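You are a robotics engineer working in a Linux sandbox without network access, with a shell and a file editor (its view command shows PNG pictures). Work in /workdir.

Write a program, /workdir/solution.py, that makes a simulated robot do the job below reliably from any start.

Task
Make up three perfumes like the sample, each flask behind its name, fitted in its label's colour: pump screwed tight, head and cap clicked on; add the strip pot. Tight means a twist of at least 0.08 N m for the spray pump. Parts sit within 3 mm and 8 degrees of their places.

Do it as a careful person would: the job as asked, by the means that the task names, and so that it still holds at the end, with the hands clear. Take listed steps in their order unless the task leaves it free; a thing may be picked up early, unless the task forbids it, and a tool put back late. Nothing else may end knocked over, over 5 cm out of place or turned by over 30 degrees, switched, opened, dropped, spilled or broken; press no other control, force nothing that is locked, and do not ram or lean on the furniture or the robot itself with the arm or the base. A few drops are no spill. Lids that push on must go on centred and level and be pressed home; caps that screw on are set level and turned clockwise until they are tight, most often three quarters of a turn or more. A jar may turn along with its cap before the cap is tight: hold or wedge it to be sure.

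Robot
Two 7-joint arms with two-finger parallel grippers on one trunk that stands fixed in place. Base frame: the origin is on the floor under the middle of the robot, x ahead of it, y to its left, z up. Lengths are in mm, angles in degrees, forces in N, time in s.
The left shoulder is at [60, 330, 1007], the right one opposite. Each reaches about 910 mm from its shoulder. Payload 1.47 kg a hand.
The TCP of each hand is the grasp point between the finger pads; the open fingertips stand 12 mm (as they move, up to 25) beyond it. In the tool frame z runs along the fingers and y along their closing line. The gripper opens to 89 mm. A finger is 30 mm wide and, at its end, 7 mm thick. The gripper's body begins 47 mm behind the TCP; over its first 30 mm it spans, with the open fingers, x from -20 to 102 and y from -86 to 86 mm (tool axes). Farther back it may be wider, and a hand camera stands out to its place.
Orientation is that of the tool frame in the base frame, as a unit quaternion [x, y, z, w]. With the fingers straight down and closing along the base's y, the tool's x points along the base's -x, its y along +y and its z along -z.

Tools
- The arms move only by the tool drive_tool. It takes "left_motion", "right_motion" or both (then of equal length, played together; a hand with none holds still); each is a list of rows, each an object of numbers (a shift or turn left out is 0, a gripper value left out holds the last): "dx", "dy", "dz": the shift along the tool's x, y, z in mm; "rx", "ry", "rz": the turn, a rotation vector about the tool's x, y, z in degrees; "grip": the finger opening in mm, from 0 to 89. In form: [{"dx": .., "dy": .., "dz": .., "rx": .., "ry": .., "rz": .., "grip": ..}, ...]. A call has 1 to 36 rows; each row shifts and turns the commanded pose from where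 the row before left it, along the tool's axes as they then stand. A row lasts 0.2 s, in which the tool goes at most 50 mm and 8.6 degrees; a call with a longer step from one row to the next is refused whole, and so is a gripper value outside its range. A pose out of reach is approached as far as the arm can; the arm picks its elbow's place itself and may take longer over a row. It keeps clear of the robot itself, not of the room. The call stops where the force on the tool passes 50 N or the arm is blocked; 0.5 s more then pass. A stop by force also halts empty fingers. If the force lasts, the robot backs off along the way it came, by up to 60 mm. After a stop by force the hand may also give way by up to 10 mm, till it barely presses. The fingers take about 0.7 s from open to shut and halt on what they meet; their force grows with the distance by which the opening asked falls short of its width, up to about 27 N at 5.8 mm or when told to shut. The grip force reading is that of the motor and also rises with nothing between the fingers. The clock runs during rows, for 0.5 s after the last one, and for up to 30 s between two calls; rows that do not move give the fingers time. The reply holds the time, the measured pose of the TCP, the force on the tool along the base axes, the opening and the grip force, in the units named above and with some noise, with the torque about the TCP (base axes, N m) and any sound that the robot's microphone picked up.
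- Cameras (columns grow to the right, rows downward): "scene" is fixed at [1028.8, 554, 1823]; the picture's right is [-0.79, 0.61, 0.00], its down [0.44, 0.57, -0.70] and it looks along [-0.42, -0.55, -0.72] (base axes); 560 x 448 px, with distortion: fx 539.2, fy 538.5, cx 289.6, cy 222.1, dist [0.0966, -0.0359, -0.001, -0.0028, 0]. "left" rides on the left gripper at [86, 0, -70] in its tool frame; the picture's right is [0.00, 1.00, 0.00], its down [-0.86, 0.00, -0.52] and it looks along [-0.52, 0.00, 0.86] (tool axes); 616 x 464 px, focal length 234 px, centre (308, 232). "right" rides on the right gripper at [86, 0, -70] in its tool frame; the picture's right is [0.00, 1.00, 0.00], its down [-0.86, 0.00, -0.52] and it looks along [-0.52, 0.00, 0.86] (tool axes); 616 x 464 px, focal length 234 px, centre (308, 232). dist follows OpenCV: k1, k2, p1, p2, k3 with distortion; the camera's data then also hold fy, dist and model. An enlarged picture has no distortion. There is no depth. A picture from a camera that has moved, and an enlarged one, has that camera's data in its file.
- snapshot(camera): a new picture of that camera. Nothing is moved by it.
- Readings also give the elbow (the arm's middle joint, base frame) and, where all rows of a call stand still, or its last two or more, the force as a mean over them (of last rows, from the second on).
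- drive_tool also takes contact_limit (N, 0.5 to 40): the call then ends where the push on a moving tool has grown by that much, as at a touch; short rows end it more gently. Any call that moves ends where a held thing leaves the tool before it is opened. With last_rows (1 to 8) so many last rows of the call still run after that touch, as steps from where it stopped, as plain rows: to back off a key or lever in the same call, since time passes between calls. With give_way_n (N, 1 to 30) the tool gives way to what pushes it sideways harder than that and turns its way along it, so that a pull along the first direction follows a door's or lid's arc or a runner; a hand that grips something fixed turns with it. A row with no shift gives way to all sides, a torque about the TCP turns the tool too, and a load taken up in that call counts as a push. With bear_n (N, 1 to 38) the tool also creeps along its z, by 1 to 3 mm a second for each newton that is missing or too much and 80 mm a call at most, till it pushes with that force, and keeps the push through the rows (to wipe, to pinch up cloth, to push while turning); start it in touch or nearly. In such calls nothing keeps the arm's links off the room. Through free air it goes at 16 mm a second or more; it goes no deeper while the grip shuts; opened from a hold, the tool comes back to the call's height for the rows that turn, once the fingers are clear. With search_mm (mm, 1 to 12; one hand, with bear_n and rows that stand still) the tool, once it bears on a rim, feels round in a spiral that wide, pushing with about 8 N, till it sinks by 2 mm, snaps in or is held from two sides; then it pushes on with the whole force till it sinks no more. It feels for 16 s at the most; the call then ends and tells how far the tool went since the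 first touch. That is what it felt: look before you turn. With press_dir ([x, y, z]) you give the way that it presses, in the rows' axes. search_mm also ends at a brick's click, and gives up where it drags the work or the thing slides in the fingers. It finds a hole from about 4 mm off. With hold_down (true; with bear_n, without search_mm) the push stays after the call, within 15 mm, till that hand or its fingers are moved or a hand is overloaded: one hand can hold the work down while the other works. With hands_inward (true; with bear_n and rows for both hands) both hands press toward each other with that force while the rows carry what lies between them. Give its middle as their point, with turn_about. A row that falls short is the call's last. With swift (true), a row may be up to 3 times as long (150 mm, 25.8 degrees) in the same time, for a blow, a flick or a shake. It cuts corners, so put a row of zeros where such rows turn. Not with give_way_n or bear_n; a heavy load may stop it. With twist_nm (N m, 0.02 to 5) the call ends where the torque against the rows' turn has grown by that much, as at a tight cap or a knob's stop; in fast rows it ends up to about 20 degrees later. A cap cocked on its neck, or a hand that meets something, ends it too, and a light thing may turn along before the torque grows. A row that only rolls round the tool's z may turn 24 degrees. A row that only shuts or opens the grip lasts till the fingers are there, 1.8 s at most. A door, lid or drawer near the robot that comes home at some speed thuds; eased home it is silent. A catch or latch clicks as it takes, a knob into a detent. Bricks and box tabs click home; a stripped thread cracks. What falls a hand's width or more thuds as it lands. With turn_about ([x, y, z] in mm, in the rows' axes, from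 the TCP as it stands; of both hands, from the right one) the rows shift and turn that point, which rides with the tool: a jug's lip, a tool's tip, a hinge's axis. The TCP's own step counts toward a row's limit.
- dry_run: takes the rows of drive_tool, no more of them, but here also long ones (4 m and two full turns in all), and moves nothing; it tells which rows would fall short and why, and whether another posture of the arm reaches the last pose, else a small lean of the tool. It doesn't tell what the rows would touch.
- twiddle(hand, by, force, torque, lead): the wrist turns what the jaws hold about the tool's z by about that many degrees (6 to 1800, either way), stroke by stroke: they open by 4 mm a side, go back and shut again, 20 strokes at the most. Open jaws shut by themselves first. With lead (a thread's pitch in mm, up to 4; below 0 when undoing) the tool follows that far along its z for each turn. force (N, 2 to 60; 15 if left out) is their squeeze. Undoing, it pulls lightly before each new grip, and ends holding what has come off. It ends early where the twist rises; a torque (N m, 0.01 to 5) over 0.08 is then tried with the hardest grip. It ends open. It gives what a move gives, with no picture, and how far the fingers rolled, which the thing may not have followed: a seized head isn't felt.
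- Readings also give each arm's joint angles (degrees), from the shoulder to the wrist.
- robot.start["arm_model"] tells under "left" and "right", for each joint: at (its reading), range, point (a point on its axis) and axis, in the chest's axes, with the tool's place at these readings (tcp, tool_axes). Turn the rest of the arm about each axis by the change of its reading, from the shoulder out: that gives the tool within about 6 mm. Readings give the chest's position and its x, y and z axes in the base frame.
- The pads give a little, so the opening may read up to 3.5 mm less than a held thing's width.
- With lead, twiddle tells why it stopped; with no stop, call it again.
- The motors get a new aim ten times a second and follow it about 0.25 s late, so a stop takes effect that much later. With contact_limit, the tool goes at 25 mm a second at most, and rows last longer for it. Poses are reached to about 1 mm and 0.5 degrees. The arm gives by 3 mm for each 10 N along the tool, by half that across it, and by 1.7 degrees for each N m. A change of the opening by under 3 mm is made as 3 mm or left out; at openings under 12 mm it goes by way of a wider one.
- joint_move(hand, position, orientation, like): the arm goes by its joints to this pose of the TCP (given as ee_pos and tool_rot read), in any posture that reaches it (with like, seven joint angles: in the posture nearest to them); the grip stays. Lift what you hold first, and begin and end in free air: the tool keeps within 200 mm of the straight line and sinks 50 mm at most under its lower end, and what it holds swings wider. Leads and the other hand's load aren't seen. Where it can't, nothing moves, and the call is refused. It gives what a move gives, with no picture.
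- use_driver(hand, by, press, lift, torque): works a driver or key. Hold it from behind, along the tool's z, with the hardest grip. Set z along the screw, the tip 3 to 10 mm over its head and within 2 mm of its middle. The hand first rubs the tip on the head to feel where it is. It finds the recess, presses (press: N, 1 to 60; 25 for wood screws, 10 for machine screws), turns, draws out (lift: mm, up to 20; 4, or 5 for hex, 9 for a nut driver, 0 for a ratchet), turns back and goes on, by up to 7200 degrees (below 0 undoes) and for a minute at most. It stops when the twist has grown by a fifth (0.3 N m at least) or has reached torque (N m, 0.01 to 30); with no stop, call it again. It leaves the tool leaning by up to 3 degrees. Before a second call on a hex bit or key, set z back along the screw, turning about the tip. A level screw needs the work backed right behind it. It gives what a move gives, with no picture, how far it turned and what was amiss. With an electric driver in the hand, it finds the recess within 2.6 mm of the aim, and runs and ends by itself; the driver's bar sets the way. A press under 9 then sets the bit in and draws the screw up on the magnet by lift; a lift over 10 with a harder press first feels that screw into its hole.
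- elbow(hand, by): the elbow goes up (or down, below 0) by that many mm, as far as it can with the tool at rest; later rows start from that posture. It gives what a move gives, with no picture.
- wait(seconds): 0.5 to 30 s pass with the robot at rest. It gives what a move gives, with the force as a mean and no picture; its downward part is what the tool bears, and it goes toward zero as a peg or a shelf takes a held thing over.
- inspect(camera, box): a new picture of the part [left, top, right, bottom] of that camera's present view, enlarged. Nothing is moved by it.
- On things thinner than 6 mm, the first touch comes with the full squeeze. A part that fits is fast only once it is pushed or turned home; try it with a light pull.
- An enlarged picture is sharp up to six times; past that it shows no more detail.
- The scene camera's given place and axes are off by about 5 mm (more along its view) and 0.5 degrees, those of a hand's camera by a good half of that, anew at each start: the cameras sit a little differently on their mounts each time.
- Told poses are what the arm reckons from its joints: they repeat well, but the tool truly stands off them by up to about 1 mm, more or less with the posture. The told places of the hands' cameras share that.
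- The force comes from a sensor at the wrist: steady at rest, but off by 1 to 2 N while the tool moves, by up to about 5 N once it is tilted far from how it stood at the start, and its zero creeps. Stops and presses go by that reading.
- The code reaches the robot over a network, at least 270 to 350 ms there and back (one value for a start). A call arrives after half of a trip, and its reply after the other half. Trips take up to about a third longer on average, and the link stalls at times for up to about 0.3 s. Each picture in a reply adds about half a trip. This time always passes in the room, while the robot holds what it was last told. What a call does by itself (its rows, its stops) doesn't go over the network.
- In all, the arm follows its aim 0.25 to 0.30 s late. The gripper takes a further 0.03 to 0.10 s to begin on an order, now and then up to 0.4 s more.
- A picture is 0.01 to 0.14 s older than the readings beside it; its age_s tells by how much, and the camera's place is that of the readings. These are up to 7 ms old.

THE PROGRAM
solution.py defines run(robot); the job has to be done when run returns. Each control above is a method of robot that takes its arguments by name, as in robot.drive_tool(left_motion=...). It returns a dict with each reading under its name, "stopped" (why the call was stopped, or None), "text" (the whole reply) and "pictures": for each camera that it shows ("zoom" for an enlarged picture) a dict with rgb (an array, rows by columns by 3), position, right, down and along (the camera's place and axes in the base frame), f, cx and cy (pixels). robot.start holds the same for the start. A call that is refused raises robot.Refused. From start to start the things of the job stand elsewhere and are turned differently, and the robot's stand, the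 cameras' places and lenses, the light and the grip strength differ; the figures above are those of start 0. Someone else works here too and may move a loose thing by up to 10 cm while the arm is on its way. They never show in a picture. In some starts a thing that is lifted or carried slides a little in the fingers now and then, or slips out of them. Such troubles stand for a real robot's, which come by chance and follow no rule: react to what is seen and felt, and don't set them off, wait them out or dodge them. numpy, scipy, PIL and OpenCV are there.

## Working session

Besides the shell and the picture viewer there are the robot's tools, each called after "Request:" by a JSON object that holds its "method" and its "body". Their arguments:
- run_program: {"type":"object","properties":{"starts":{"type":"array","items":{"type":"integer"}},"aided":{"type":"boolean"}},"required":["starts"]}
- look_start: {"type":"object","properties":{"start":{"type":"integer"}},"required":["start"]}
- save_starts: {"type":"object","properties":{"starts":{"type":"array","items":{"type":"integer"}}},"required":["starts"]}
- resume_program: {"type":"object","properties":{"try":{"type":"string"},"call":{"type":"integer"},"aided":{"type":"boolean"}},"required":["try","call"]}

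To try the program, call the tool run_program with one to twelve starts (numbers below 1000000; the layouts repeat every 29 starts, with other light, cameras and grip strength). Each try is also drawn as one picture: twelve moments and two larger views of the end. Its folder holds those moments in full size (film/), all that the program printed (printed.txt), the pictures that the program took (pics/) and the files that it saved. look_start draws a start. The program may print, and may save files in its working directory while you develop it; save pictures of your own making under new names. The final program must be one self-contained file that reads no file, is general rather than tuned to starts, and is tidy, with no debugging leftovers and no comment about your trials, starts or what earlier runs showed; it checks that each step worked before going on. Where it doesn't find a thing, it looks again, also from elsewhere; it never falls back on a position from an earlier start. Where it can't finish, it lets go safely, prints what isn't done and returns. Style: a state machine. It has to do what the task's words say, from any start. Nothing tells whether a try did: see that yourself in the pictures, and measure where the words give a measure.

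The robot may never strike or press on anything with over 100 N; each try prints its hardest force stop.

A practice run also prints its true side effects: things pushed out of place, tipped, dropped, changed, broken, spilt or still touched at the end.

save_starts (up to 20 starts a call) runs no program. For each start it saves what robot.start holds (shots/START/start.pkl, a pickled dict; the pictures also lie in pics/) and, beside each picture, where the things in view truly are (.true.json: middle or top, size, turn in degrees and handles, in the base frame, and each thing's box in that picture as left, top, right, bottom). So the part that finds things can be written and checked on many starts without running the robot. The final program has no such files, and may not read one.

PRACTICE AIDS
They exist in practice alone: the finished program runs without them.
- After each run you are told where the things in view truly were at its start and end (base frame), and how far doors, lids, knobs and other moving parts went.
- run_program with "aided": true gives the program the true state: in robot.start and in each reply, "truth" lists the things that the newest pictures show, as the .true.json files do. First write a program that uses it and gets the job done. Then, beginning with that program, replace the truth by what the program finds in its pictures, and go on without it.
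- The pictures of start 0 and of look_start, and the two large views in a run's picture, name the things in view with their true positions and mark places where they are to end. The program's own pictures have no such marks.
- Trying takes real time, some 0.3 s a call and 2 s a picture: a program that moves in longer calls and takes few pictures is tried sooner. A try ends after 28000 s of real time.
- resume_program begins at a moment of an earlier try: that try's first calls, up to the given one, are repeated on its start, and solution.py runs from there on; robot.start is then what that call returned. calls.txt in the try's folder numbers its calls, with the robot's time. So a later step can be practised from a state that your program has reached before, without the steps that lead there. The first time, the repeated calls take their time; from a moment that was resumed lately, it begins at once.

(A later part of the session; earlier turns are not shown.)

```bash
cd /workdir/dev; cat p7_job.py
```

```text
# ---------------------------------------------------------------- the job

COLOURS = ("gold", "black", "red")
GLASSES = ("yellow glass", "blue glass", "pink glass")
# The height of a part's middle over the stand: when it is set on, and when it is home.
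HEIGHTS = {"flask": (12, 12), "pump": (51.3, 45.3), "head": (67.5, 62), "cap": (69, 57), "pot": (11, 11)}
THREAD_PITCH, TIGHT_TWIST = 2.0, 0.15
TOUCH, PRESS_IN_GRIP, PRESS_FROM_TOP = 4.0, 13.0, 38.0
OVER_ALL = 868.0
MAX_TRIES, MAX_SCANS = 12, 60


class State(Enum):
    SURVEY = auto()
    SCAN = auto()
    CHOOSE = auto()
    LOOK = auto()
    PLAN = auto()
    PICK = auto()
    CARRY = auto()
    SET = auto()
    RELEASE = auto()
    SCREW = auto()
    PUSH = auto()
    CHECK = auto()
    RECOVER = auto()
    INSPECT = auto()
    FINISH = auto()
    END = auto()


@dataclass(eq=False)
class Step:
    """Bringing one part home. It is set on at entry, ends at seat, and builds on the step before."""
    part: Part
    entry: Pose
    seat: Pose
    before: "Step" = None
    tries: int = 0
    turned: float = 0.0
    fast: bool = False
    done: bool = False

    @property
    def rank(self):
        return list(HEIGHTS).index(self.part.kind)

    @property
    def travel(self):
        return self.entry.p[2] - self.seat.p[2]

    @property
    def distance(self):
        return np.linalg.norm(self.part.pose.p - self.seat.p) if self.part.pose else 0.0

    @property
    def clicks(self):
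        return self.part.kind in ("head", "cap")

    @property
    def below(self):
        """The steps that this one builds on, from the flask up."""
        return self.before.below + [self.before] if self.before else []

    @property
    def ready(self):
        return not self.done and self.tries < MAX_TRIES and all(step.done for step in self.below)

    @property
    def placed(self):
        """Whether the part is at its place, home or not."""
        if self.part.pose is None:
            return False
        off = self.part.pose.p - self.seat.p
        return np.hypot(*off[:2]) < 4 and -3 < off[2] < self.travel + 3 and self.part.pose.R[2, 2] > 0.98

    def finishing(self):
        """The state that follows when the part is at its place."""
        if self.fast or self.part.kind in ("flask", "pot"):
            return State.CHECK
        return State.PUSH if self.clicks else State.SCREW


def read_colours(views, things):
    """Gives each of three things, as lists of faces (points, normal), another of the three colours."""
    shares = np.zeros((3, 3))
    for row, faces in zip(shares, things):
        for view, (points, normal) in itertools.product(views, faces):
            facing = max(unit(view.camera.p - points.mean(0)) @ normal - 0.15, 0)
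            row += [facing * view.lookup(view.paints[colour], view.project(points)).mean() for colour in COLOURS]
        row /= row.sum() + 1e-6
    note("colours", shares.ravel())
    order = max(itertools.permutations(range(3)), key=lambda order: shares[range(3), order].sum())
    return [COLOURS[k] for k in order]


def label_faces(flask):
    points = np.array([(13, y, z) for y in range(-12, 13, 3) for z in range(-12, 13, 3)], float)
    return [(flask.pose(points * (side, 1, 1)), side * flask.pose.R[:, 0]) for side in (1, -1) if flask.pose]


def plate_faces(stand, pocket):
    return [(stand(rectangle(vec(PLATE_X, pocket[1], 0), vec(*PLATE_SIZE) - 4)[0]), Z)]


def raised(pose, level):
    return pose.shifted(Z * max(level - pose.p[2], 0))


class Hands:
    """Both arms at the site. One works at a time, while the other is out of the way."""

    def __init__(self, robot):
        self.robot, self.readings = robot, dict(robot.start)
        self.arms = [Arm(robot, name, self.readings) for name in SHOULDERS]
        self.site = self.arm = self.part = self.held = None
        self.scans = 0

    # -- moving about

    def load(self):
        """The corners of the held part in the tool frame."""
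        return NO_POINTS if self.held is None else self.held(self.part.shape.corners)

    def hover(self, pose, opening):
        """The pose above this one at which the hand and its load are clear of everything."""
        return raised(pose, Room(self.site).level([pose], opening, self.load()))

    def way(self, room, start, goal, openings, load):
        """The corners of a way up, over everything and down to the goal."""
        path = [start] + self.arm.between(start, goal, 12)
        level = max(room.level(path, opening, load) for opening in openings)
        return [raised(start, level), raised(goal, level), goal]

    def reach(self, goal, opening=None):
        """Takes the hand to the goal, if need be by way of a pose nearer the shoulder; tells if it can."""
        arm, ways = self.arm, [[goal]]
        if self.site:
            middle = (arm.aim.p + goal.p) / 2
            inward = unit((arm.shoulder - middle) * (1, 1, 0))
            easy = Pose(vec(*(middle + 90 * inward)[:2], max(middle[2], 960)), tool_axes(heading(-inward), 0))
            room, openings = Room(self.site), {arm.opening, arm.opening if opening is None else opening}
            direct, there, onward = (self.way(room, a, b, openings, self.load())
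                                     for a, b in ((arm.aim, goal), (arm.aim, easy), (easy, goal)))
            ways = [direct, there + onward]
        for corners in ways:
            corners = [b for a, b in zip([arm.aim] + corners, corners)
                       if not np.allclose(a.p, b.p) or a.turn_to(b) > 0.01]
            if not corners or arm.can_follow(corners):
                arm.go(*corners or [goal], opening=opening)
                return True
        return False

    def lift(self):
        """Raises the working hand straight up, clear of everything."""
        self.arm.go(self.hover(self.arm.aim, self.arm.opening), step=15)

    def park(self):
        rest = Pose(vec(340, 470 * self.arm.side, 1080), tool_axes(0, 0))
        if not (np.linalg.norm(self.arm.aim.p - rest.p) < 20 or self.reach(rest) or self.arm.swing_to(rest)):
            raise Trouble(f"the {self.arm.name} hand does not get out of the way")

    def use(self, arm):
        """Makes this the working arm, in a posture that leaves its joints room."""
        if self.arm not in (None, arm):
            self.park()
        self.arm = arm
        if arm.wound and self.held is None:
            self.park()
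            arm.swing_to(Pose(vec(620, 280 * arm.side, 1010), tool_axes(0, 0)))

    def travel(self, arm, goal, opening=None):
        self.use(arm)
        return self.reach(goal, opening)

    def approach(self, arm, poses, opening):
        """Brings the hand above the first of these poses, if it can then go through them all."""
        self.use(arm)
        over = self.hover(poses[0], opening)
        return arm.can_follow([over, *poses]) and self.reach(over, opening)

    # -- looking

    def close_up(self, part, pose):
        """A picture of the part at that pose, without what other parts hide of it."""
        view = self.arm.look_at(pose.p, np.linalg.norm(part.shape.corners, axis=1).max() + 14)
        nearer = [other for other in self.site.parts
                  if other is not part and other.pose and view.scale(other.pose.p) > view.scale(pose.p)]
        view.hide_behind(self.site.tops, [corners for other in nearer for corners in other.bodies])
        return view

    def face(self, point, sight, without=None):
        """Brings a camera to where it sees the point from about that direction; tells if it can."""
        room = Room(self.site, without)
        for arm in sorted(self.arms, key=lambda arm: np.linalg.norm(arm.shoulder - point) - 60 * (arm is self.arm)):
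            if any(self.travel(arm, pose) for pose in plan_look(room, arm, point, sight)[:4]):
                return True
        return False

    def stand_views(self, arm, stand):
        """Views of the stand from five sides."""
        point, views = stand.p + Y * 25 * arm.side, []
        for turn in (0, -45, 45, -85 * arm.side, 85 * arm.side):
            options = []
            for share, lean, above in itertools.product((1, 0.7), (20, 31, 40), (12, 22)):
                yaw = heading(point - arm.shoulder) + turn * share
                poses = (viewpoint(point, distance, yaw, lean, above) for distance in range(190, 300, 5))
                pose = next(pose for pose in poses if pose(hand_points(30)[0])[:, 2].min() > OVER_ALL)
                options.append((arm.strain(pose.p, pose.R) - 10 * share + pose.p[2] / 100, pose))
            if any(self.travel(arm, pose, 30.0) for pose in best_first(options)[:3]):
                views.append(arm.picture((308, 175), 1.33))
        return views

    def survey_views(self, arm, board):
        """Views of this arm's half of the board, from other places each time."""
        views, shift = [], (self.scans > 1) * 45 * (rot(Z * 137.5 * self.scans) @ X)
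        for x, y in ((-60, 130), (-60, 300), (-150, 230), (37, 215)):
            point = board.p + (x, y * arm.side, 0) + shift
            if self.travel(arm, viewpoint(point, 300, 0, 31), OPEN):
                views.append(arm.picture((308, 145 + 50 * (x > 0)), 1.6))
        return views


class Job(Hands):
    """The state machine. Each state is a method that returns the next state."""

    def __init__(self, robot):
        super().__init__(robot)
        self.steps, self.views = [], []
        self.step = self.move = None
        self.inspections = 0

    def run(self):
        state, stuck = State.SURVEY, 0
        while state is not State.END:
            try:
                state, stuck = getattr(self, state.name.lower())(), 0
            except (Trouble, self.robot.Refused) as trouble:
                print(f"{state.name.lower()}: {trouble}")
                stuck += 1
                state = State.RECOVER if stuck < 4 else State.FINISH

    # -- finding things

    def survey(self):
        """Finds the stand, the board and the parts, and calibrates the hands' cameras on the stand."""
        self.scans += 1
        self.use(self.arms[1])
        former, stand = self.site, self.find_stand(self.arms[0])
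        board = former.board if self.steps else stand @ Pose(-STAND)
        stands, views = [], []
        for arm in self.arms:
            close, wide = self.stand_views(arm, stand), self.survey_views(arm, board)
            if len(close) < 2 or len(wide) < 2:
                raise Trouble(f"the {arm.name} camera does not get to the stand")
            arm.mount, seen, agreement = calibrate(close + wide, stand)
            note("calibrated", len(close), len(wide), agreement)
            if agreement < 0.35:
                raise Trouble("the pictures of the stand do not agree")
            arm.white = white_of(close + wide, board)
            for view in wide:
                view.white = arm.white
                view.hide_behind([])
            stands.append(seen)
            views += wide
        stand = upright(np.mean([s.p for s in stands], 0), np.mean([heading(s.R[:, 0]) for s in stands]))
        for arm, seen in zip(self.arms, stands):
            arm.bias = seen.p - stand.p
        self.site = Site(stand, find_board(views, board))
        self.site.note_clutter(views)
        if self.steps:
            self.follow_stand(former, views)
        else:
            self.list_steps(views)
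        return State.CHOOSE

    def find_stand(self, arm):
        """The stand's rough pose, from as many places above the table as it takes."""
        views = []
        for x, y in ((580, 100), (580, -50), (460, 100), (700, 100), (580, 250)):
            if self.travel(arm, viewpoint(vec(x, y, STAND_Z), 330, 0, 31), OPEN):
                views.append(arm.picture((308, 232), 1.0))
                match, stand = spot_stand(views)
                note("spot", len(views), match, stand.p, heading(stand.R[:, 0]))
                if match > 0.7 - 0.04 * len(views):
                    return stand
        raise Trouble("the stand was not found")

    def list_steps(self, views):
        """Finds the parts, and matches flasks, name plates and fittings by their colour."""
        site = self.site
        flasks = [Part("flask", glass, f"{glass} flask") for glass in GLASSES]
        fittings = [Part(kind, colour, f"{colour} {kind}") for kind in ("pump", "head", "cap") for colour in COLOURS]
        pot = Part("pot", "pink", "strip pot")
        site.parts = [*flasks, *fittings, pot, Part("sample", "green glass", "sample")]
        site.search(site.parts, views)
        if sum(flask.pose is None for flask in flasks) > 1:
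            raise Trouble("the flasks were not found")
        pockets = dict(zip(read_colours(views, [plate_faces(site.stand, pocket) for pocket in POCKETS]), POCKETS))
        stacks = [(pockets[colour], [flask] + [part for part in fittings if part.paint == colour])
                  for flask, colour in zip(flasks, read_colours(views, [label_faces(flask) for flask in flasks]))]
        for pocket, parts in stacks + [(POT_POCKET, [pot])]:
            step = None
            for part in parts:
                step = Step(part, *(site.stand @ upright(pocket + Z * z) for z in HEIGHTS[part.kind]), before=step)
                self.steps.append(step)

    def follow_stand(self, former, views):
        """Carries the steps over from the former site: the stand has been moved, with all that is on it."""
        moved = self.site.stand @ former.stand.inverse()
        placed = [step.part for step in self.steps if step.placed]
        for part in placed:
            part.pose = moved @ part.pose
        for step in self.steps:
            step.entry, step.seat = moved @ step.entry, moved @ step.seat
            step.part.hints = [moved @ hint for hint in step.part.hints]
        self.site.parts = former.parts
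        self.site.search([part for part in former.parts if part not in placed], views)
        note("moved", self.site.stand.p - former.stand.p, heading(moved.R[:, 0]), self.arms[0].bias)

    def scan(self):
        """Checks that the stand has not been moved, and looks anew for all parts that are not at their places."""
        self.scans += 1
        views = []
        for arm in sorted(self.arms, key=lambda arm: arm is not self.arm):
            views += self.survey_views(arm, self.site.board)
        self.site.search([step.part for step in self.steps if not step.placed], views)
        note("scan", [(s.part.name, s.part.pose and (s.part.pose.p.round().tolist(), s.part.standing)) for s in self.steps if not s.placed])
        note("stand", stand_likeness(views, self.site.stand))
        return State.CHOOSE if stand_likeness(views, self.site.stand) > 0.55 else State.SURVEY

    def choose(self):
        """Takes up the next step: flasks, pumps, heads, caps, and then the pot; of each kind, the farthest first."""
        ready = [step for step in self.steps if step.ready]
        if not ready:
            return State.INSPECT
        self.step = min(ready, key=lambda step: (step.rank, step.tries, -step.distance))
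        self.step.tries += 1
        self.part = self.step.part
        return State.LOOK if self.part.pose else State.SCAN

    def look(self):
        """Takes a close look at the part: where exactly it is, and which way round."""
        part = self.part
        if not self.face(part.pose.p, Z, part):
            part.pose, part.decoys = None, part.decoys + [part.pose.p]
            raise Trouble(f"no camera gets to the {part.name}")
        self.views = [self.close_up(part, part.pose)]
        if part.kind in ("head", "cap") and not self.step.placed:
            part.pose = self.site.stance_at(part, self.views, part.pose)
        if part.kind in ("head", "cap") and not part.standing:
            for axis in (part.pose.R[:, 2], -part.pose.R[:, 2]):
                if self.face(part.pose.p + axis * part.shape.half[2], unit(axis + Z), part):
                    self.views.append(self.close_up(part, part.pose))
        score, pose = self.site.settle(part, self.views, part.pose)
        note("look", part, score, pose.p - part.pose.p, pose)
        # On its flask, a part is seen against another of the same colour.
        placed = part is self.step.part and self.step.placed
        if score < (0.3 if placed else 0.45 if part.kind == "pump" and self.step.tries > 4 else 0.55):
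            print(f"look: the {part.name} is not where it was seen")
            part.pose, part.decoys = None, part.decoys + [part.pose.p]
            return State.SCAN
        part.pose = part.right_way_round(self.views, pose)
        return self.step.finishing() if part is self.step.part and self.step.placed else State.PLAN

    # -- moving a part

    def plan(self):
        """Chooses the arm and the grasp; where there is none, this part or one in its way is moved aside."""
        part, step = self.part, self.step
        room, plans = Room(self.site, part), []
        if part is step.part:
            plans += plan_moves(room, self.arms, part, step.seat if step.clicks else step.entry)[:12]
        if part is not step.part or step.tries > 2:
            plans += plan_aside(room, self.arms, part, step.part.pose.p)[:8]
        for plan in plans:
            self.use(plan.arm)
            pick, put = plan.start @ plan.grasp, plan.goal @ plan.grasp
            onward = self.way(room, pick, put, [plan.width], plan.grasp.inverse()(part.shape.corners))
            if self.approach(plan.arm, [pick, *onward], plan.opening):
                self.move = plan
                part.misses += [pick.R, put.R]
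                note("plan", part, plans.index(plan), plan)
                return State.PICK
        print(f"plan: there is no way to take the {part.name} now")
        loose = [other.part for other in self.steps if other is not step and other.part.pose and not other.placed]
        near = best_first([(gap if gap < 90 else np.inf, other) for other in loose
                           for gap in [np.linalg.norm(other.pose.p - step.part.pose.p)]])
        if part is step.part and step.tries > 1 and near:
            self.part = near[(step.tries - 2) % len(near)]
            return State.LOOK
        return State.CHOOSE

    def still_there(self, pose):
        """Checks in a new picture, unless it is hidden there, that the part has not moved."""
        part, view = self.part, self.close_up(self.part, pose)
        score, seen = self.site.settle(part, [view], pose)
        note("there", part, score, seen.p - pose.p, part.in_sight(view, pose), pose)
        if part.in_sight(view, pose) > 0.7 and (score < 0.3 or np.linalg.norm(seen.p - pose.p) > 6):
            raise Trouble(f"the {part.name} is not where it was seen")
        return view

    def pick(self):
        """Goes down around the part, looking before and after, and takes hold of it."""
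        arm, part, plan = self.arm, self.part, self.move
        yaw_play = 0.001 if part.shape.round and part.standing else 5
        views = self.views + [self.still_there(plan.start)]
        start = part.fitted(views, plan.start, vec(3, 3, 0.2, 0.2, 0.2, yaw_play), (1.5, 1))
        if arm.feel(start @ plan.grasp, TOUCH + 1, step=4.5):
            raise Trouble(f"the hand met something beside the {part.name}")
        self.still_there(start)
        width = arm.grip(0)
        note("grip", part, width, plan.width)
        if not -4 < width - plan.width < 2:
            raise Trouble(f"the {part.name} is not between the fingers")
        held, planned = arm.pose.inverse() @ start, plan.grasp.inverse()
        pitch = rotvec(held.R @ planned.R.T)[1]
        self.held = Pose(vec(held.p[0], planned.p[1], held.p[2]), rot(Y * pitch) @ planned.R)
        part.pose, part.decoys, part.hints = None, [], []
        return State.CARRY

    def holding(self):
        return self.held is not None and -5 < self.arm.opening - self.move.width < 3

    def goal(self):
        """The hand's pose at which the held part is set down or set on."""
        goal = self.move.goal
        if self.move.final:
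            goal = Pose(self.step.entry.p + self.arm.bias, goal.R)
        return goal @ self.held.inverse()

    def carry(self):
        if not self.reach(self.hover(self.goal(), self.arm.opening)):
            raise Trouble(f"there is no way for the {self.part.name}")
        return State.SET

    def set(self):
        """Lowers the part till it touches; where it does not go in, lifts it and tries a little aside."""
        arm, part = self.arm, self.part
        arm.clicked = False
        if self.move.final:
            part.hints = [self.step.entry, self.step.seat]
        for attempt in range(14):
            goal = self.goal().shifted(rot(Z * 137.5 * attempt) @ X * 0.9 * math.sqrt(attempt))
            if attempt and not arm.can_follow([self.hover(goal, arm.opening), goal]):
                break
            arm.go(self.hover(goal, arm.opening))
            touched = arm.feel(goal.shifted(-20 * Z), TOUCH)
            if not self.holding():
                raise Trouble(f"the {part.name} has left the fingers")
            note("set", part, round(float(angle_between(goal.R[:, 2], -Z))), arm.pose.p - goal.p)
            if not touched:
                break
            short = arm.pose.p[2] - goal.p[2]
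            if short < 8 and (not self.move.final or self.engages(goal.p[2])):
                return State.RELEASE
            self.lift()
            if part.kind == "pump" and short > 5.5:
                self.sight_tube()
        for flask in self.step.below[:1]:
            flask.done = False
        raise Trouble(f"the {part.name} does not go to its place")

    def sight_tube(self):
        """Looks how the pump is tilted between the pads, since its tube has missed."""
        arm, start, views = self.arm, self.arm.aim, []
        for back in (100, 50, 0):
            arm.go(start.shifted(vec(-back, 0, 15)))
            views.append(arm.look_at(arm.pose(self.held.p), 45))
        note("swivel", self.part, self.held, 0)
        self.held = self.part.tilted_in_grip(views, self.held)
        note("sighted", self.held.R[:, 2] * 57.3)

    def engages(self, level):
        """Presses a fitting on that has touched; tells if it is on far enough to let go of it."""
        arm, step = self.arm, self.step
        if step.clicks:
            arm.press(PRESS_IN_GRIP, level - step.travel - 1.5)
            note("pressed", self.part, arm.clicked, arm.pose.p[2] - level)
            return arm.clicked or level - arm.pose.p[2] > 0.35 * step.travel
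        if self.part.kind == "pump" and arm.pose.p[2] - level > 2:
            arm.press(TOUCH + 2, level + 1)
            note("nudged", self.part, arm.pose.p[2] - level)
            return arm.pose.p[2] - level < 3
        return True

    def release(self):
        """Lets go of the part and lifts the hand clear."""
        self.part.pose, self.part.misses, self.held = self.move.goal, [], None
        self.step.turned = 0.0
        self.arm.grip(self.move.opening)
        self.lift()
        if not self.move.final:
            return State.CHOOSE
        self.step.fast = self.step.clicks and self.arm.clicked
        return self.step.finishing()

    # -- making a part fast

    def screw(self):
        """Turns the pump clockwise, stroke by stroke, till two strokes in a row meet the twist."""
        part, step = self.part, self.step
        width = 2 * part.shape.half[0]
        opening, part.pose = width + 2 * FINGER_PLAY, step.seat

        def hand(turn, turned):
            height = max(step.travel - turned * THREAD_PITCH / 360, 0)
            return upright(step.seat.p + arm.bias + Z * height, -turn) @ first.shifted(-step.seat.p)

        for arm, first, sweep in plan_stroke(Room(self.site, part), self.arms, part)[:40:4]:
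            if self.approach(arm, [hand(0, 0), hand(sweep / 2, math.inf), hand(sweep, math.inf)], opening):
                break
        else:
            raise Trouble(f"no hand can turn the {part.name}")
        turns, tight = np.linspace(0, sweep, math.ceil(sweep / 8) + 1), 0
        stopped = arm.feel(hand(0, step.turned), TOUCH + 1, step=4.5)
        while tight < 2:
            if stopped or abs(arm.grip(0) - width) > 3:
                part.pose = None
                raise Trouble(f"the {part.name} is not between the fingers")
            stopped = arm.follow([hand(t, step.turned + t) for t in turns[1:]], twist_nm=TIGHT_TWIST)
            turn = (heading(first.R[:, 1]) - heading(arm.pose.R[:, 1]) + 20) % 360 - 20
            step.turned += turn
            note("stroke", part, turn, step.turned, stopped, arm.read("moment"), arm.read("contact_force"))
            tight = tight + 1 if stopped and "torque" in stopped and (not tight or turn < 40) else 0
            arm.grip(opening)
            if step.turned > 2000 * step.tries:
                raise Trouble(f"the {part.name} does not get tight")
            back = [hand(t, step.turned) for t in turns[::-1] if t < max(turn, 0) + 4]
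            stopped = tight < 2 and arm.follow(back)
        step.fast = step.turned * THREAD_PITCH / 360 > step.travel / 2
        self.lift()
        if not step.fast:
            raise Trouble(f"the {part.name} jams before it is down")
        return State.CHECK

    def push(self):
        """Presses the head or the cap home from above, with shut fingers."""
        part, step = self.part, self.step
        for arm, pose in plan_push(Room(self.site, part), self.arms, step.seat(Z * part.shape.half[2]))[:40:4]:
            home = pose.shifted(arm.bias)
            if self.approach(arm, [home.shifted(6 * Z), home], 0.0):
                break
        else:
            raise Trouble(f"no hand can press on the {part.name}")
        arm.grip(0)
        arm.clicked = False
        touched = arm.feel(home.shifted(-5.5 * Z), TOUCH)
        if not arm.clicked and (not touched or arm.pose.p[2] < home.p[2] - 4):
            part.pose = None
            raise Trouble(f"the {part.name} is not on its flask")
        load, height = arm.press(PRESS_FROM_TOP, home.p[2] - 4)
        self.lift()
        note("pushed", part, arm.clicked, load, height - home.p[2])
        step.fast = arm.clicked or load > PRESS_FROM_TOP - 4 and abs(height - home.p[2]) < 2
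        if not step.fast:
            raise Trouble(f"the {part.name} did not click")
        return State.CHECK

    # -- checking

    def is_home(self, step):
        """Looks whether a part is at its seat."""
        part, seat = step.part, step.seat.shifted(self.arm.bias)
        view = self.close_up(part, seat)
        seen = part.fitted([view], seat, vec(2, 2, 1, 1, 1, 2), (2.5, 1.5, 1))
        score = part.likeness([view], seen)[0]
        note("check", part, score, seen.p - seat.p)
        return score > 0.3 and np.linalg.norm(seen.p - seat.p) < 4

    def confirm(self, step):
        """Books the step as done if its part is at home: a pump or a head as felt, the others as seen."""
        step.done = (step.part.kind in ("pump", "head") or self.is_home(step)
                     or self.face(step.seat.p, Z, step.part) and self.is_home(step))
        step.part.pose = step.seat if step.done else None
        step.fast &= step.done
        if not step.done:
            print(f"check: the {step.part.name} is not at its place")
        return step.done

    def check(self):
        return State.CHOOSE if self.confirm(self.step) else State.SCAN

    def inspect(self):
        """Looks once more at the top part of each perfume and at the pot."""
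        self.inspections += 1
        tops = [step for step in self.steps if step.done and step.part.kind in ("cap", "pot")]
        if self.inspections > 3 or not self.face(self.site.stand(50 * Z), Z):
            return State.FINISH
        return State.FINISH if all([self.confirm(step) for step in tops]) else State.SCAN

    # -- ending

    def let_go(self):
        """Puts down what the working hand holds and lifts it clear."""
        arm = self.arm
        arm.aim = arm.pose
        if self.holding():
            # The part may have slid in the fingers, so it is carried with room to spare below it.
            held, self.held = self.held, self.held.shifted(-25 * arm.pose.R[2])
            self.lift()
            for goal in plan_rest(Room(self.site), arm, self.part, held, self.move.width)[:8]:
                if self.reach(self.hover(goal, arm.opening)):
                    break
            arm.feel(arm.aim.shifted(Z * (TABLE_Z - arm.aim.p[2])), TOUCH)
            self.part.pose = arm.pose @ held
        self.held = None
        if arm.read("grip_force") > 5:
            arm.grip(min(arm.opening + 2 * FINGER_PLAY, OPEN))
        arm.go(raised(self.hover(arm.aim, arm.opening), min(arm.aim.p[2] + 30, 900)), step=15)

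    def recover(self):
        if not self.steps:
            return State.SURVEY if self.scans < 4 else State.FINISH
        if self.held is not None and not self.holding():
            # A part that has slipped keeps its turn, since it may now lie in the way of the others.
            self.step.tries -= 1
        self.let_go()
        return State.SCAN if self.scans < MAX_SCANS else State.FINISH

    def finish(self):
        """Takes the hands away and tells what is not done."""
        try:
            if self.steps:
                self.let_go()
            self.park()
        except (Trouble, self.robot.Refused) as trouble:
            print(f"finish: {trouble}")
        undone = [step.part.name for step in self.steps if not step.done] if self.steps else ["the whole job"]
        print("not done: " + ", ".join(undone) if undone else "done: three perfumes and the strip pot are on the stand")
        return State.END


def run(robot):
    Job(robot).run()
```

```bash
cd /workdir/dev; cat p0_base.py p1_arm.py
```

```text
"""Makes up three perfumes on the marble stand and adds the strip pot.

Lengths are in mm, angles in degrees, forces in N, all in the robot's base frame.
"""
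import itertools
import math
from dataclasses import dataclass, field, replace
from enum import Enum, auto
from functools import cached_property, lru_cache

import cv2
import numpy as np
from scipy.optimize import least_squares
from scipy.spatial.transform import Rotation

# ---------------------------------------------------------------- geometry

X, Y, Z = np.eye(3)
FINGERS_DOWN = np.diag([1.0, -1.0, -1.0])


def vec(*values):
    return np.array(values, float)


def unit(v):
    return v / np.maximum(np.linalg.norm(v, axis=-1, keepdims=True), 1e-9)


def dot(a, b):
    return (a * b).sum(-1)


def angle_between(a, b):
    return np.degrees(np.arccos(np.clip(dot(a, b), -1, 1)))


def rot(v):
    """Rotation matrix (or matrices) of a rotation vector in degrees."""
    return Rotation.from_rotvec(np.asarray(v, float), degrees=True).as_matrix()


def rotvec(R):
    return Rotation.from_matrix(R).as_rotvec(degrees=True)


def wrap(angle):
    return (angle + 180.0) % 360.0 - 180.0


def heading(v):
    return math.degrees(math.atan2(v[1], v[0]))


def tool_axes(yaw, lean):
    """Tool axes with the camera side toward yaw and the fingers leaning that way."""
    return rot(Z * yaw) @ rot(-Y * lean) @ FINGERS_DOWN


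def swing_twist(R):
    """Splits tool axes into a swing away from straight down and a yaw."""
    axis = np.cross(-Z, R[:, 2])
    swing = unit(axis) * math.degrees(math.atan2(np.linalg.norm(axis), -R[2, 2]))
    return swing, heading(rot(-swing) @ R[:, 0])


@dataclass
class Pose:
    p: np.ndarray
    R: np.ndarray = field(default_factory=lambda: np.eye(3))

    def __matmul__(self, other):
        return Pose(self.p + self.R @ other.p, self.R @ other.R)

    def __call__(self, points):
        return np.asarray(points, float) @ self.R.T + self.p

    def inverse(self):
        return Pose(-self.R.T @ self.p, self.R.T)

    def shifted(self, shift):
        return Pose(self.p + shift, self.R)

    def turn_to(self, other):
        return np.linalg.norm(rotvec(self.R.T @ other.R))


def upright(p, yaw=0.0):
    return Pose(np.array(p, float), rot(Z * yaw))


def softened(errors, scale):
    """Errors whose squares grow only slowly beyond scale, so that outliers count for little."""
    return np.sign(errors) * scale * np.sqrt(np.log1p((errors / scale) ** 2))


def corners_of(box):
    """The eight corners of a box given by its low and high corner."""
    return np.array(list(itertools.product(*np.transpose(box))), float)


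class Trouble(Exception):
    """A step did not go as planned."""


# ---------------------------------------------------------------- the arms

CAMERA = Pose(vec(86, 0, -70), np.array([[0, -0.856, -0.517], [1, 0, 0], [0, -0.517, 0.856]]))
SHOULDERS = {"left": vec(60, 330, 1007), "right": vec(60, -330, 1007)}
UPPER_ARM, FOREARM, WRIST_OFFSET, HAND_LENGTH = 297.7, 351.2, 76.0, 247.0
OPEN = 88.0
EASY_JOINTS = [0, 20, 0, 100, 0, 80, 0]


def fingertip(opening):
    """How far the fingertips stand beyond the TCP; they swing on 55 mm links."""
    return math.sqrt(55.0 ** 2 - (opening / 2 - 9.0) ** 2) - 29.9


def hand_boxes(opening):
    """The fingers, the knuckles and the body of the hand as boxes in the tool frame."""
    half, tip = opening / 2, fingertip(opening)

    def pair(*boxes):
        return [np.array(box, float) * (1, side, 1) for box in boxes for side in (1, -1)]

    fingers = pair(((-15.5, half, tip - 10), (15.5, half + 7, tip)),
                   ((-15.5, half, tip - 44), (15.5, half + 13, tip - 10)))
    knuckles = pair(((-16, half - 4, tip - 56), (16, half + 22, tip - 44)),
                    ((-16, half - 12, tip - 66), (16, half + 38, tip - 54)),
                    ((-10, 40, tip - 100), (10, max(half + 44, 60), tip - 64)))
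    body = np.array([((-24, -52, -75), (24, 52, -47)), ((-64, -20, -122), (-38, 20, -76)),
                     ((38, -17, -100), (107, 17, -58)), ((-38, -52, -190), (38, 52, -75)),
                     ((-55, -55, -300), (55, 55, -190))], float)
    return fingers, knuckles, list(body)


@lru_cache(maxsize=None)
def hand_points(opening):
    """Points on the fingers' edges, and on the surface of the rest of the hand."""
    def sampled(boxes, spacing, faces):
        points = []
        for low, high in boxes:
            axes = [np.linspace(a, b, math.ceil(abs(b - a) / spacing) + 1) for a, b in zip(low, high)]
            grid = np.array(list(itertools.product(*axes)))
            points.append(grid[((grid == low) | (grid == high)).sum(1) >= faces])
        return np.vstack(points).astype(np.float32)

    fingers, knuckles, body = hand_boxes(opening)
    rest = [sampled(knuckles, 13, 2), sampled(body[:3], 13, 1), sampled(body[3:], 24, 1)]
    return sampled(fingers, 6, 2), np.vstack(rest)


class Arm:
    """One arm with its gripper and camera."""

    def __init__(self, robot, name, readings):
        self.robot, self.name, self.readings = robot, name, readings
        self.shoulder = SHOULDERS[name]
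        self.side = np.sign(self.shoulder[1])
        self.mount, self.white = np.zeros(6), np.full(3, 170.0)
        self.bias, self.clicked = np.zeros(3), False
        self.aim = self.pose
        model = robot.start["arm_model"][name]
        self.roll_sign = -np.sign(np.dot(model["axis"][6], np.array(model["tool_axes"])[2]))

    def read(self, what):
        return np.array(self.readings[f"{self.name}_{what}"], float)

    @property
    def pose(self):
        return Pose(self.read("ee_pos"), Rotation.from_quat(self.read("tool_rot")).as_matrix())

    @property
    def opening(self):
        return float(self.read("opening"))

    # -- what the arm can do

    @property
    def wound(self):
        """Whether the first and the third joint have turned far against each other, toward their ends."""
        return abs(self.read("joint angles")[2]) > 70

    def bearing(self, pose):
        """Direction from the shoulder to the wrist."""
        return heading(pose.p - HAND_LENGTH * pose.R[:, 2] - self.shoulder)

    def roll(self, pose):
        """How far the camera side is turned from the arm's own direction."""
        return wrap(swing_twist(pose.R)[1] - self.bearing(pose))

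    def strain(self, p, R):
        """For TCP poses, a cost that grows toward the end of the reach and the wrist's limits."""
        along = R[..., 2]
        flange = p - HAND_LENGTH * along - self.shoulder
        forearm = unit(flange)
        for _ in range(3):
            aside = unit(forearm - dot(forearm, along)[..., None] * along)
            line = flange - WRIST_OFFSET * aside
            span, level = np.linalg.norm(line, axis=-1), unit(np.cross(Z, line))
            cosine = (span ** 2 + FOREARM ** 2 - UPPER_ARM ** 2) / (2 * span * FOREARM)
            dip = np.arccos(np.minimum(cosine, 1.0))[..., None] + math.radians(12.7)
            forearm = np.cos(dip) * unit(line) + np.sin(dip) * np.cross(level, unit(line))
        slack = UPPER_ARM + FOREARM - span
        swivel = abs(np.degrees(np.arctan2(dot(along, level), dot(along, np.cross(level, forearm)))))
        bend, roll = angle_between(forearm, along), angle_between(aside, R[..., 0])
        excess = ((45 - slack) / 12, (28 - bend) / 12, (swivel - 60) / 30, (roll - 90) / 40)
        cost = sum(np.maximum(e, 0) ** 2 for e in excess)
        return np.where((slack < 10) | (span < 250) | (roll > 155) | (swivel > 140), np.inf, cost)

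    # -- paths

    def between(self, a, b, step, turn=8.4, roll=None):
        """Poses from a to b, turning the way that the last joint allows."""
        (swing_a, yaw_a), (swing_b, _) = swing_twist(a.R), swing_twist(b.R)
        roll_a = self.roll(a) if roll is None else roll + wrap(self.roll(a) - roll)
        spin = self.roll(b) - roll_a + wrap(self.bearing(b) - self.bearing(a))
        sweep = math.hypot(spin, np.linalg.norm(swing_b - swing_a)) * 1.05
        count = max(1, math.ceil(np.linalg.norm(b.p - a.p) / step), math.ceil(sweep / turn))
        while True:
            poses = [Pose(a.p + t * (b.p - a.p),
                          rot(swing_a + t * (swing_b - swing_a)) @ tool_axes(yaw_a + t * spin, 0))
                     for t in np.arange(count + 1) / count]
            if all(np.linalg.norm(rotvec(u.R.T @ v.R)) <= turn for u, v in zip(poses, poses[1:])):
                return poses[1:]
            count += 1

    def route(self, goals, step, turn=8.4):
        """Poses from the present aim through the goals."""
        joints = self.read("joint angles")
        roll = self.roll_sign * (joints[6] + joints[4] * math.cos(math.radians(joints[5])))
        poses = [self.aim]
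        for goal in goals:
            poses += self.between(poses[-1], goal, step, turn, roll if len(poses) == 1 else None)
        return poses[1:]

    def rows(self, poses):
        steps = [a.inverse() @ b for a, b in zip([self.aim] + poses, poses)]
        names = ("dx", "dy", "dz", "rx", "ry", "rz")
        return [dict(zip(names, map(float, np.r_[s.p, rotvec(s.R)]))) for s in steps]

    def can_follow(self, goals):
        rows = self.rows(self.route(goals, step=300.0, turn=30.0))
        try:
            return "every row is in reach" in self.robot.dry_run(**{f"{self.name}_motion": rows})["text"]
        except self.robot.Refused:
            return False

    # -- moving

    def drive(self, rows, **options):
        """Runs the rows and listens for a click; returns why the arm was stopped, if it was."""
        self.readings.update(self.robot.drive_tool(**{f"{self.name}_motion": rows}, **options))
        self.clicked |= any(sound in self.readings["text"] for sound in ("snap", "click"))
        return self.readings["stopped"]

    def follow(self, poses, opening=None, **options):
        """Drives through the poses; returns why the arm was stopped, if it was."""
        for first in range(0, len(poses), 36):
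            part = poses[first:first + 36]
            rows = self.rows(part)
            if opening is not None:
                rows[0]["grip"] = float(opening)
            stopped = self.drive(rows, **options)
            astray = np.linalg.norm(self.pose.p - part[-1].p) > 2.5 or self.pose.turn_to(part[-1]) > 1.2
            self.aim = self.pose if stopped or astray else part[-1]
            if stopped:
                return stopped
        return None

    def go(self, *goals, step=35.0, opening=None):
        """Moves through free air, with a pause at each corner, and checks that the hand got there."""
        poses = []
        for pose in self.route(goals, step):
            poses += [pose] * (1 + any(np.allclose(pose.p, goal.p) for goal in goals[:-1]))
        stopped = self.follow(poses, opening)
        if not stopped and self.aim is not poses[-1] and np.linalg.norm(self.pose.p - goals[-1].p) < 30:
            stopped = self.follow(self.route(goals[-1:], step))
        if stopped:
            raise Trouble(f"the {self.name} hand was stopped: {stopped}")
        if np.linalg.norm(self.pose.p - goals[-1].p) > 4 or self.pose.turn_to(goals[-1]) > 3:
            raise Trouble(f"the {self.name} hand fell short of its goal")

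    def swing_to(self, goal):
        """Goes to the goal by the joints, into an easy posture; tells if it can."""
        place = dict(position=goal.p.tolist(), orientation=Rotation.from_matrix(goal.R).as_quat().tolist())
        try:
            self.readings.update(self.robot.joint_move(hand=self.name, like=EASY_JOINTS, **place))
        except self.robot.Refused:
            return False
        self.aim = self.pose
        note("swing", self.name, self.read("joint angles"), self.pose.p - goal.p)
        return True

    def feel(self, goal, limit, step=2.5):
        """Moves toward the goal till the hand meets something; tells if it did."""
        stopped = self.follow(self.route([goal], step), contact_limit=limit)
        if stopped and "force" not in stopped:
            raise Trouble(f"the {self.name} hand was stopped: {stopped}")
        return bool(stopped)

    def press(self, force, floor):
        """Pushes straight down till a click, that force or that height, and eases off.

        The arm gives under load, so each push also takes back the hand's drift to the side.
        Returns the force and the height that it got to.
        """
        line, tare = self.pose, self.read("contact_force")[2]
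        for _ in range(30):
            load, height = self.read("contact_force")[2] - tare, self.pose.p[2]
            if self.clicked or load > force or height < floor:
                break
            aim = Pose(self.aim.p + (line.p - self.pose.p) * (1, 1, 0) - 2.5 * Z, line.R @ self.pose.R.T @ self.aim.R)
            stopped = self.drive(self.rows([aim]))
            self.aim = self.pose if stopped else aim
            if stopped:
                break
        self.go(Pose(vec(*line.p[:2], self.pose.p[2] + 0.3), line.R))
        note("press", load, self.clicked)
        return load, height

    def grip(self, opening):
        self.drive([{"grip": float(opening)}])
        return self.opening

    # -- looking

    def picture(self, centre, zoom):
        """An enlarged picture around a pixel of the camera's view."""
        half = vec(308, 232) / zoom
        centre = np.clip(centre, half, vec(616, 464) - half)
        box = [int(round(v)) for v in np.r_[centre - half, centre + half]]
        reply = self.robot.inspect(camera=self.name, box=box)
        return View(reply["pictures"]["zoom"], self.pose, self.opening, self.mount, self.white)

    def look_at(self, point, radius):
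        """A picture that shows a ball of that radius around the point."""
        q = (self.pose @ CAMERA).inverse()(point)
        zoom = np.clip(q[2] ** 2 / (radius * np.linalg.norm(q)), 1.05, 6)
        return self.picture(vec(308, 232) + 234 * q[:2] / q[2], zoom)


def viewpoint(point, distance, yaw, lean, above=0.0):
    """The TCP pose that shows the point this many degrees above the picture's middle."""
    R = tool_axes(yaw, lean)
    sight = CAMERA.R @ unit(vec(0, -math.tan(math.radians(above)), 1))
    return Pose(point - R @ (CAMERA.p + distance * sight), R)
```

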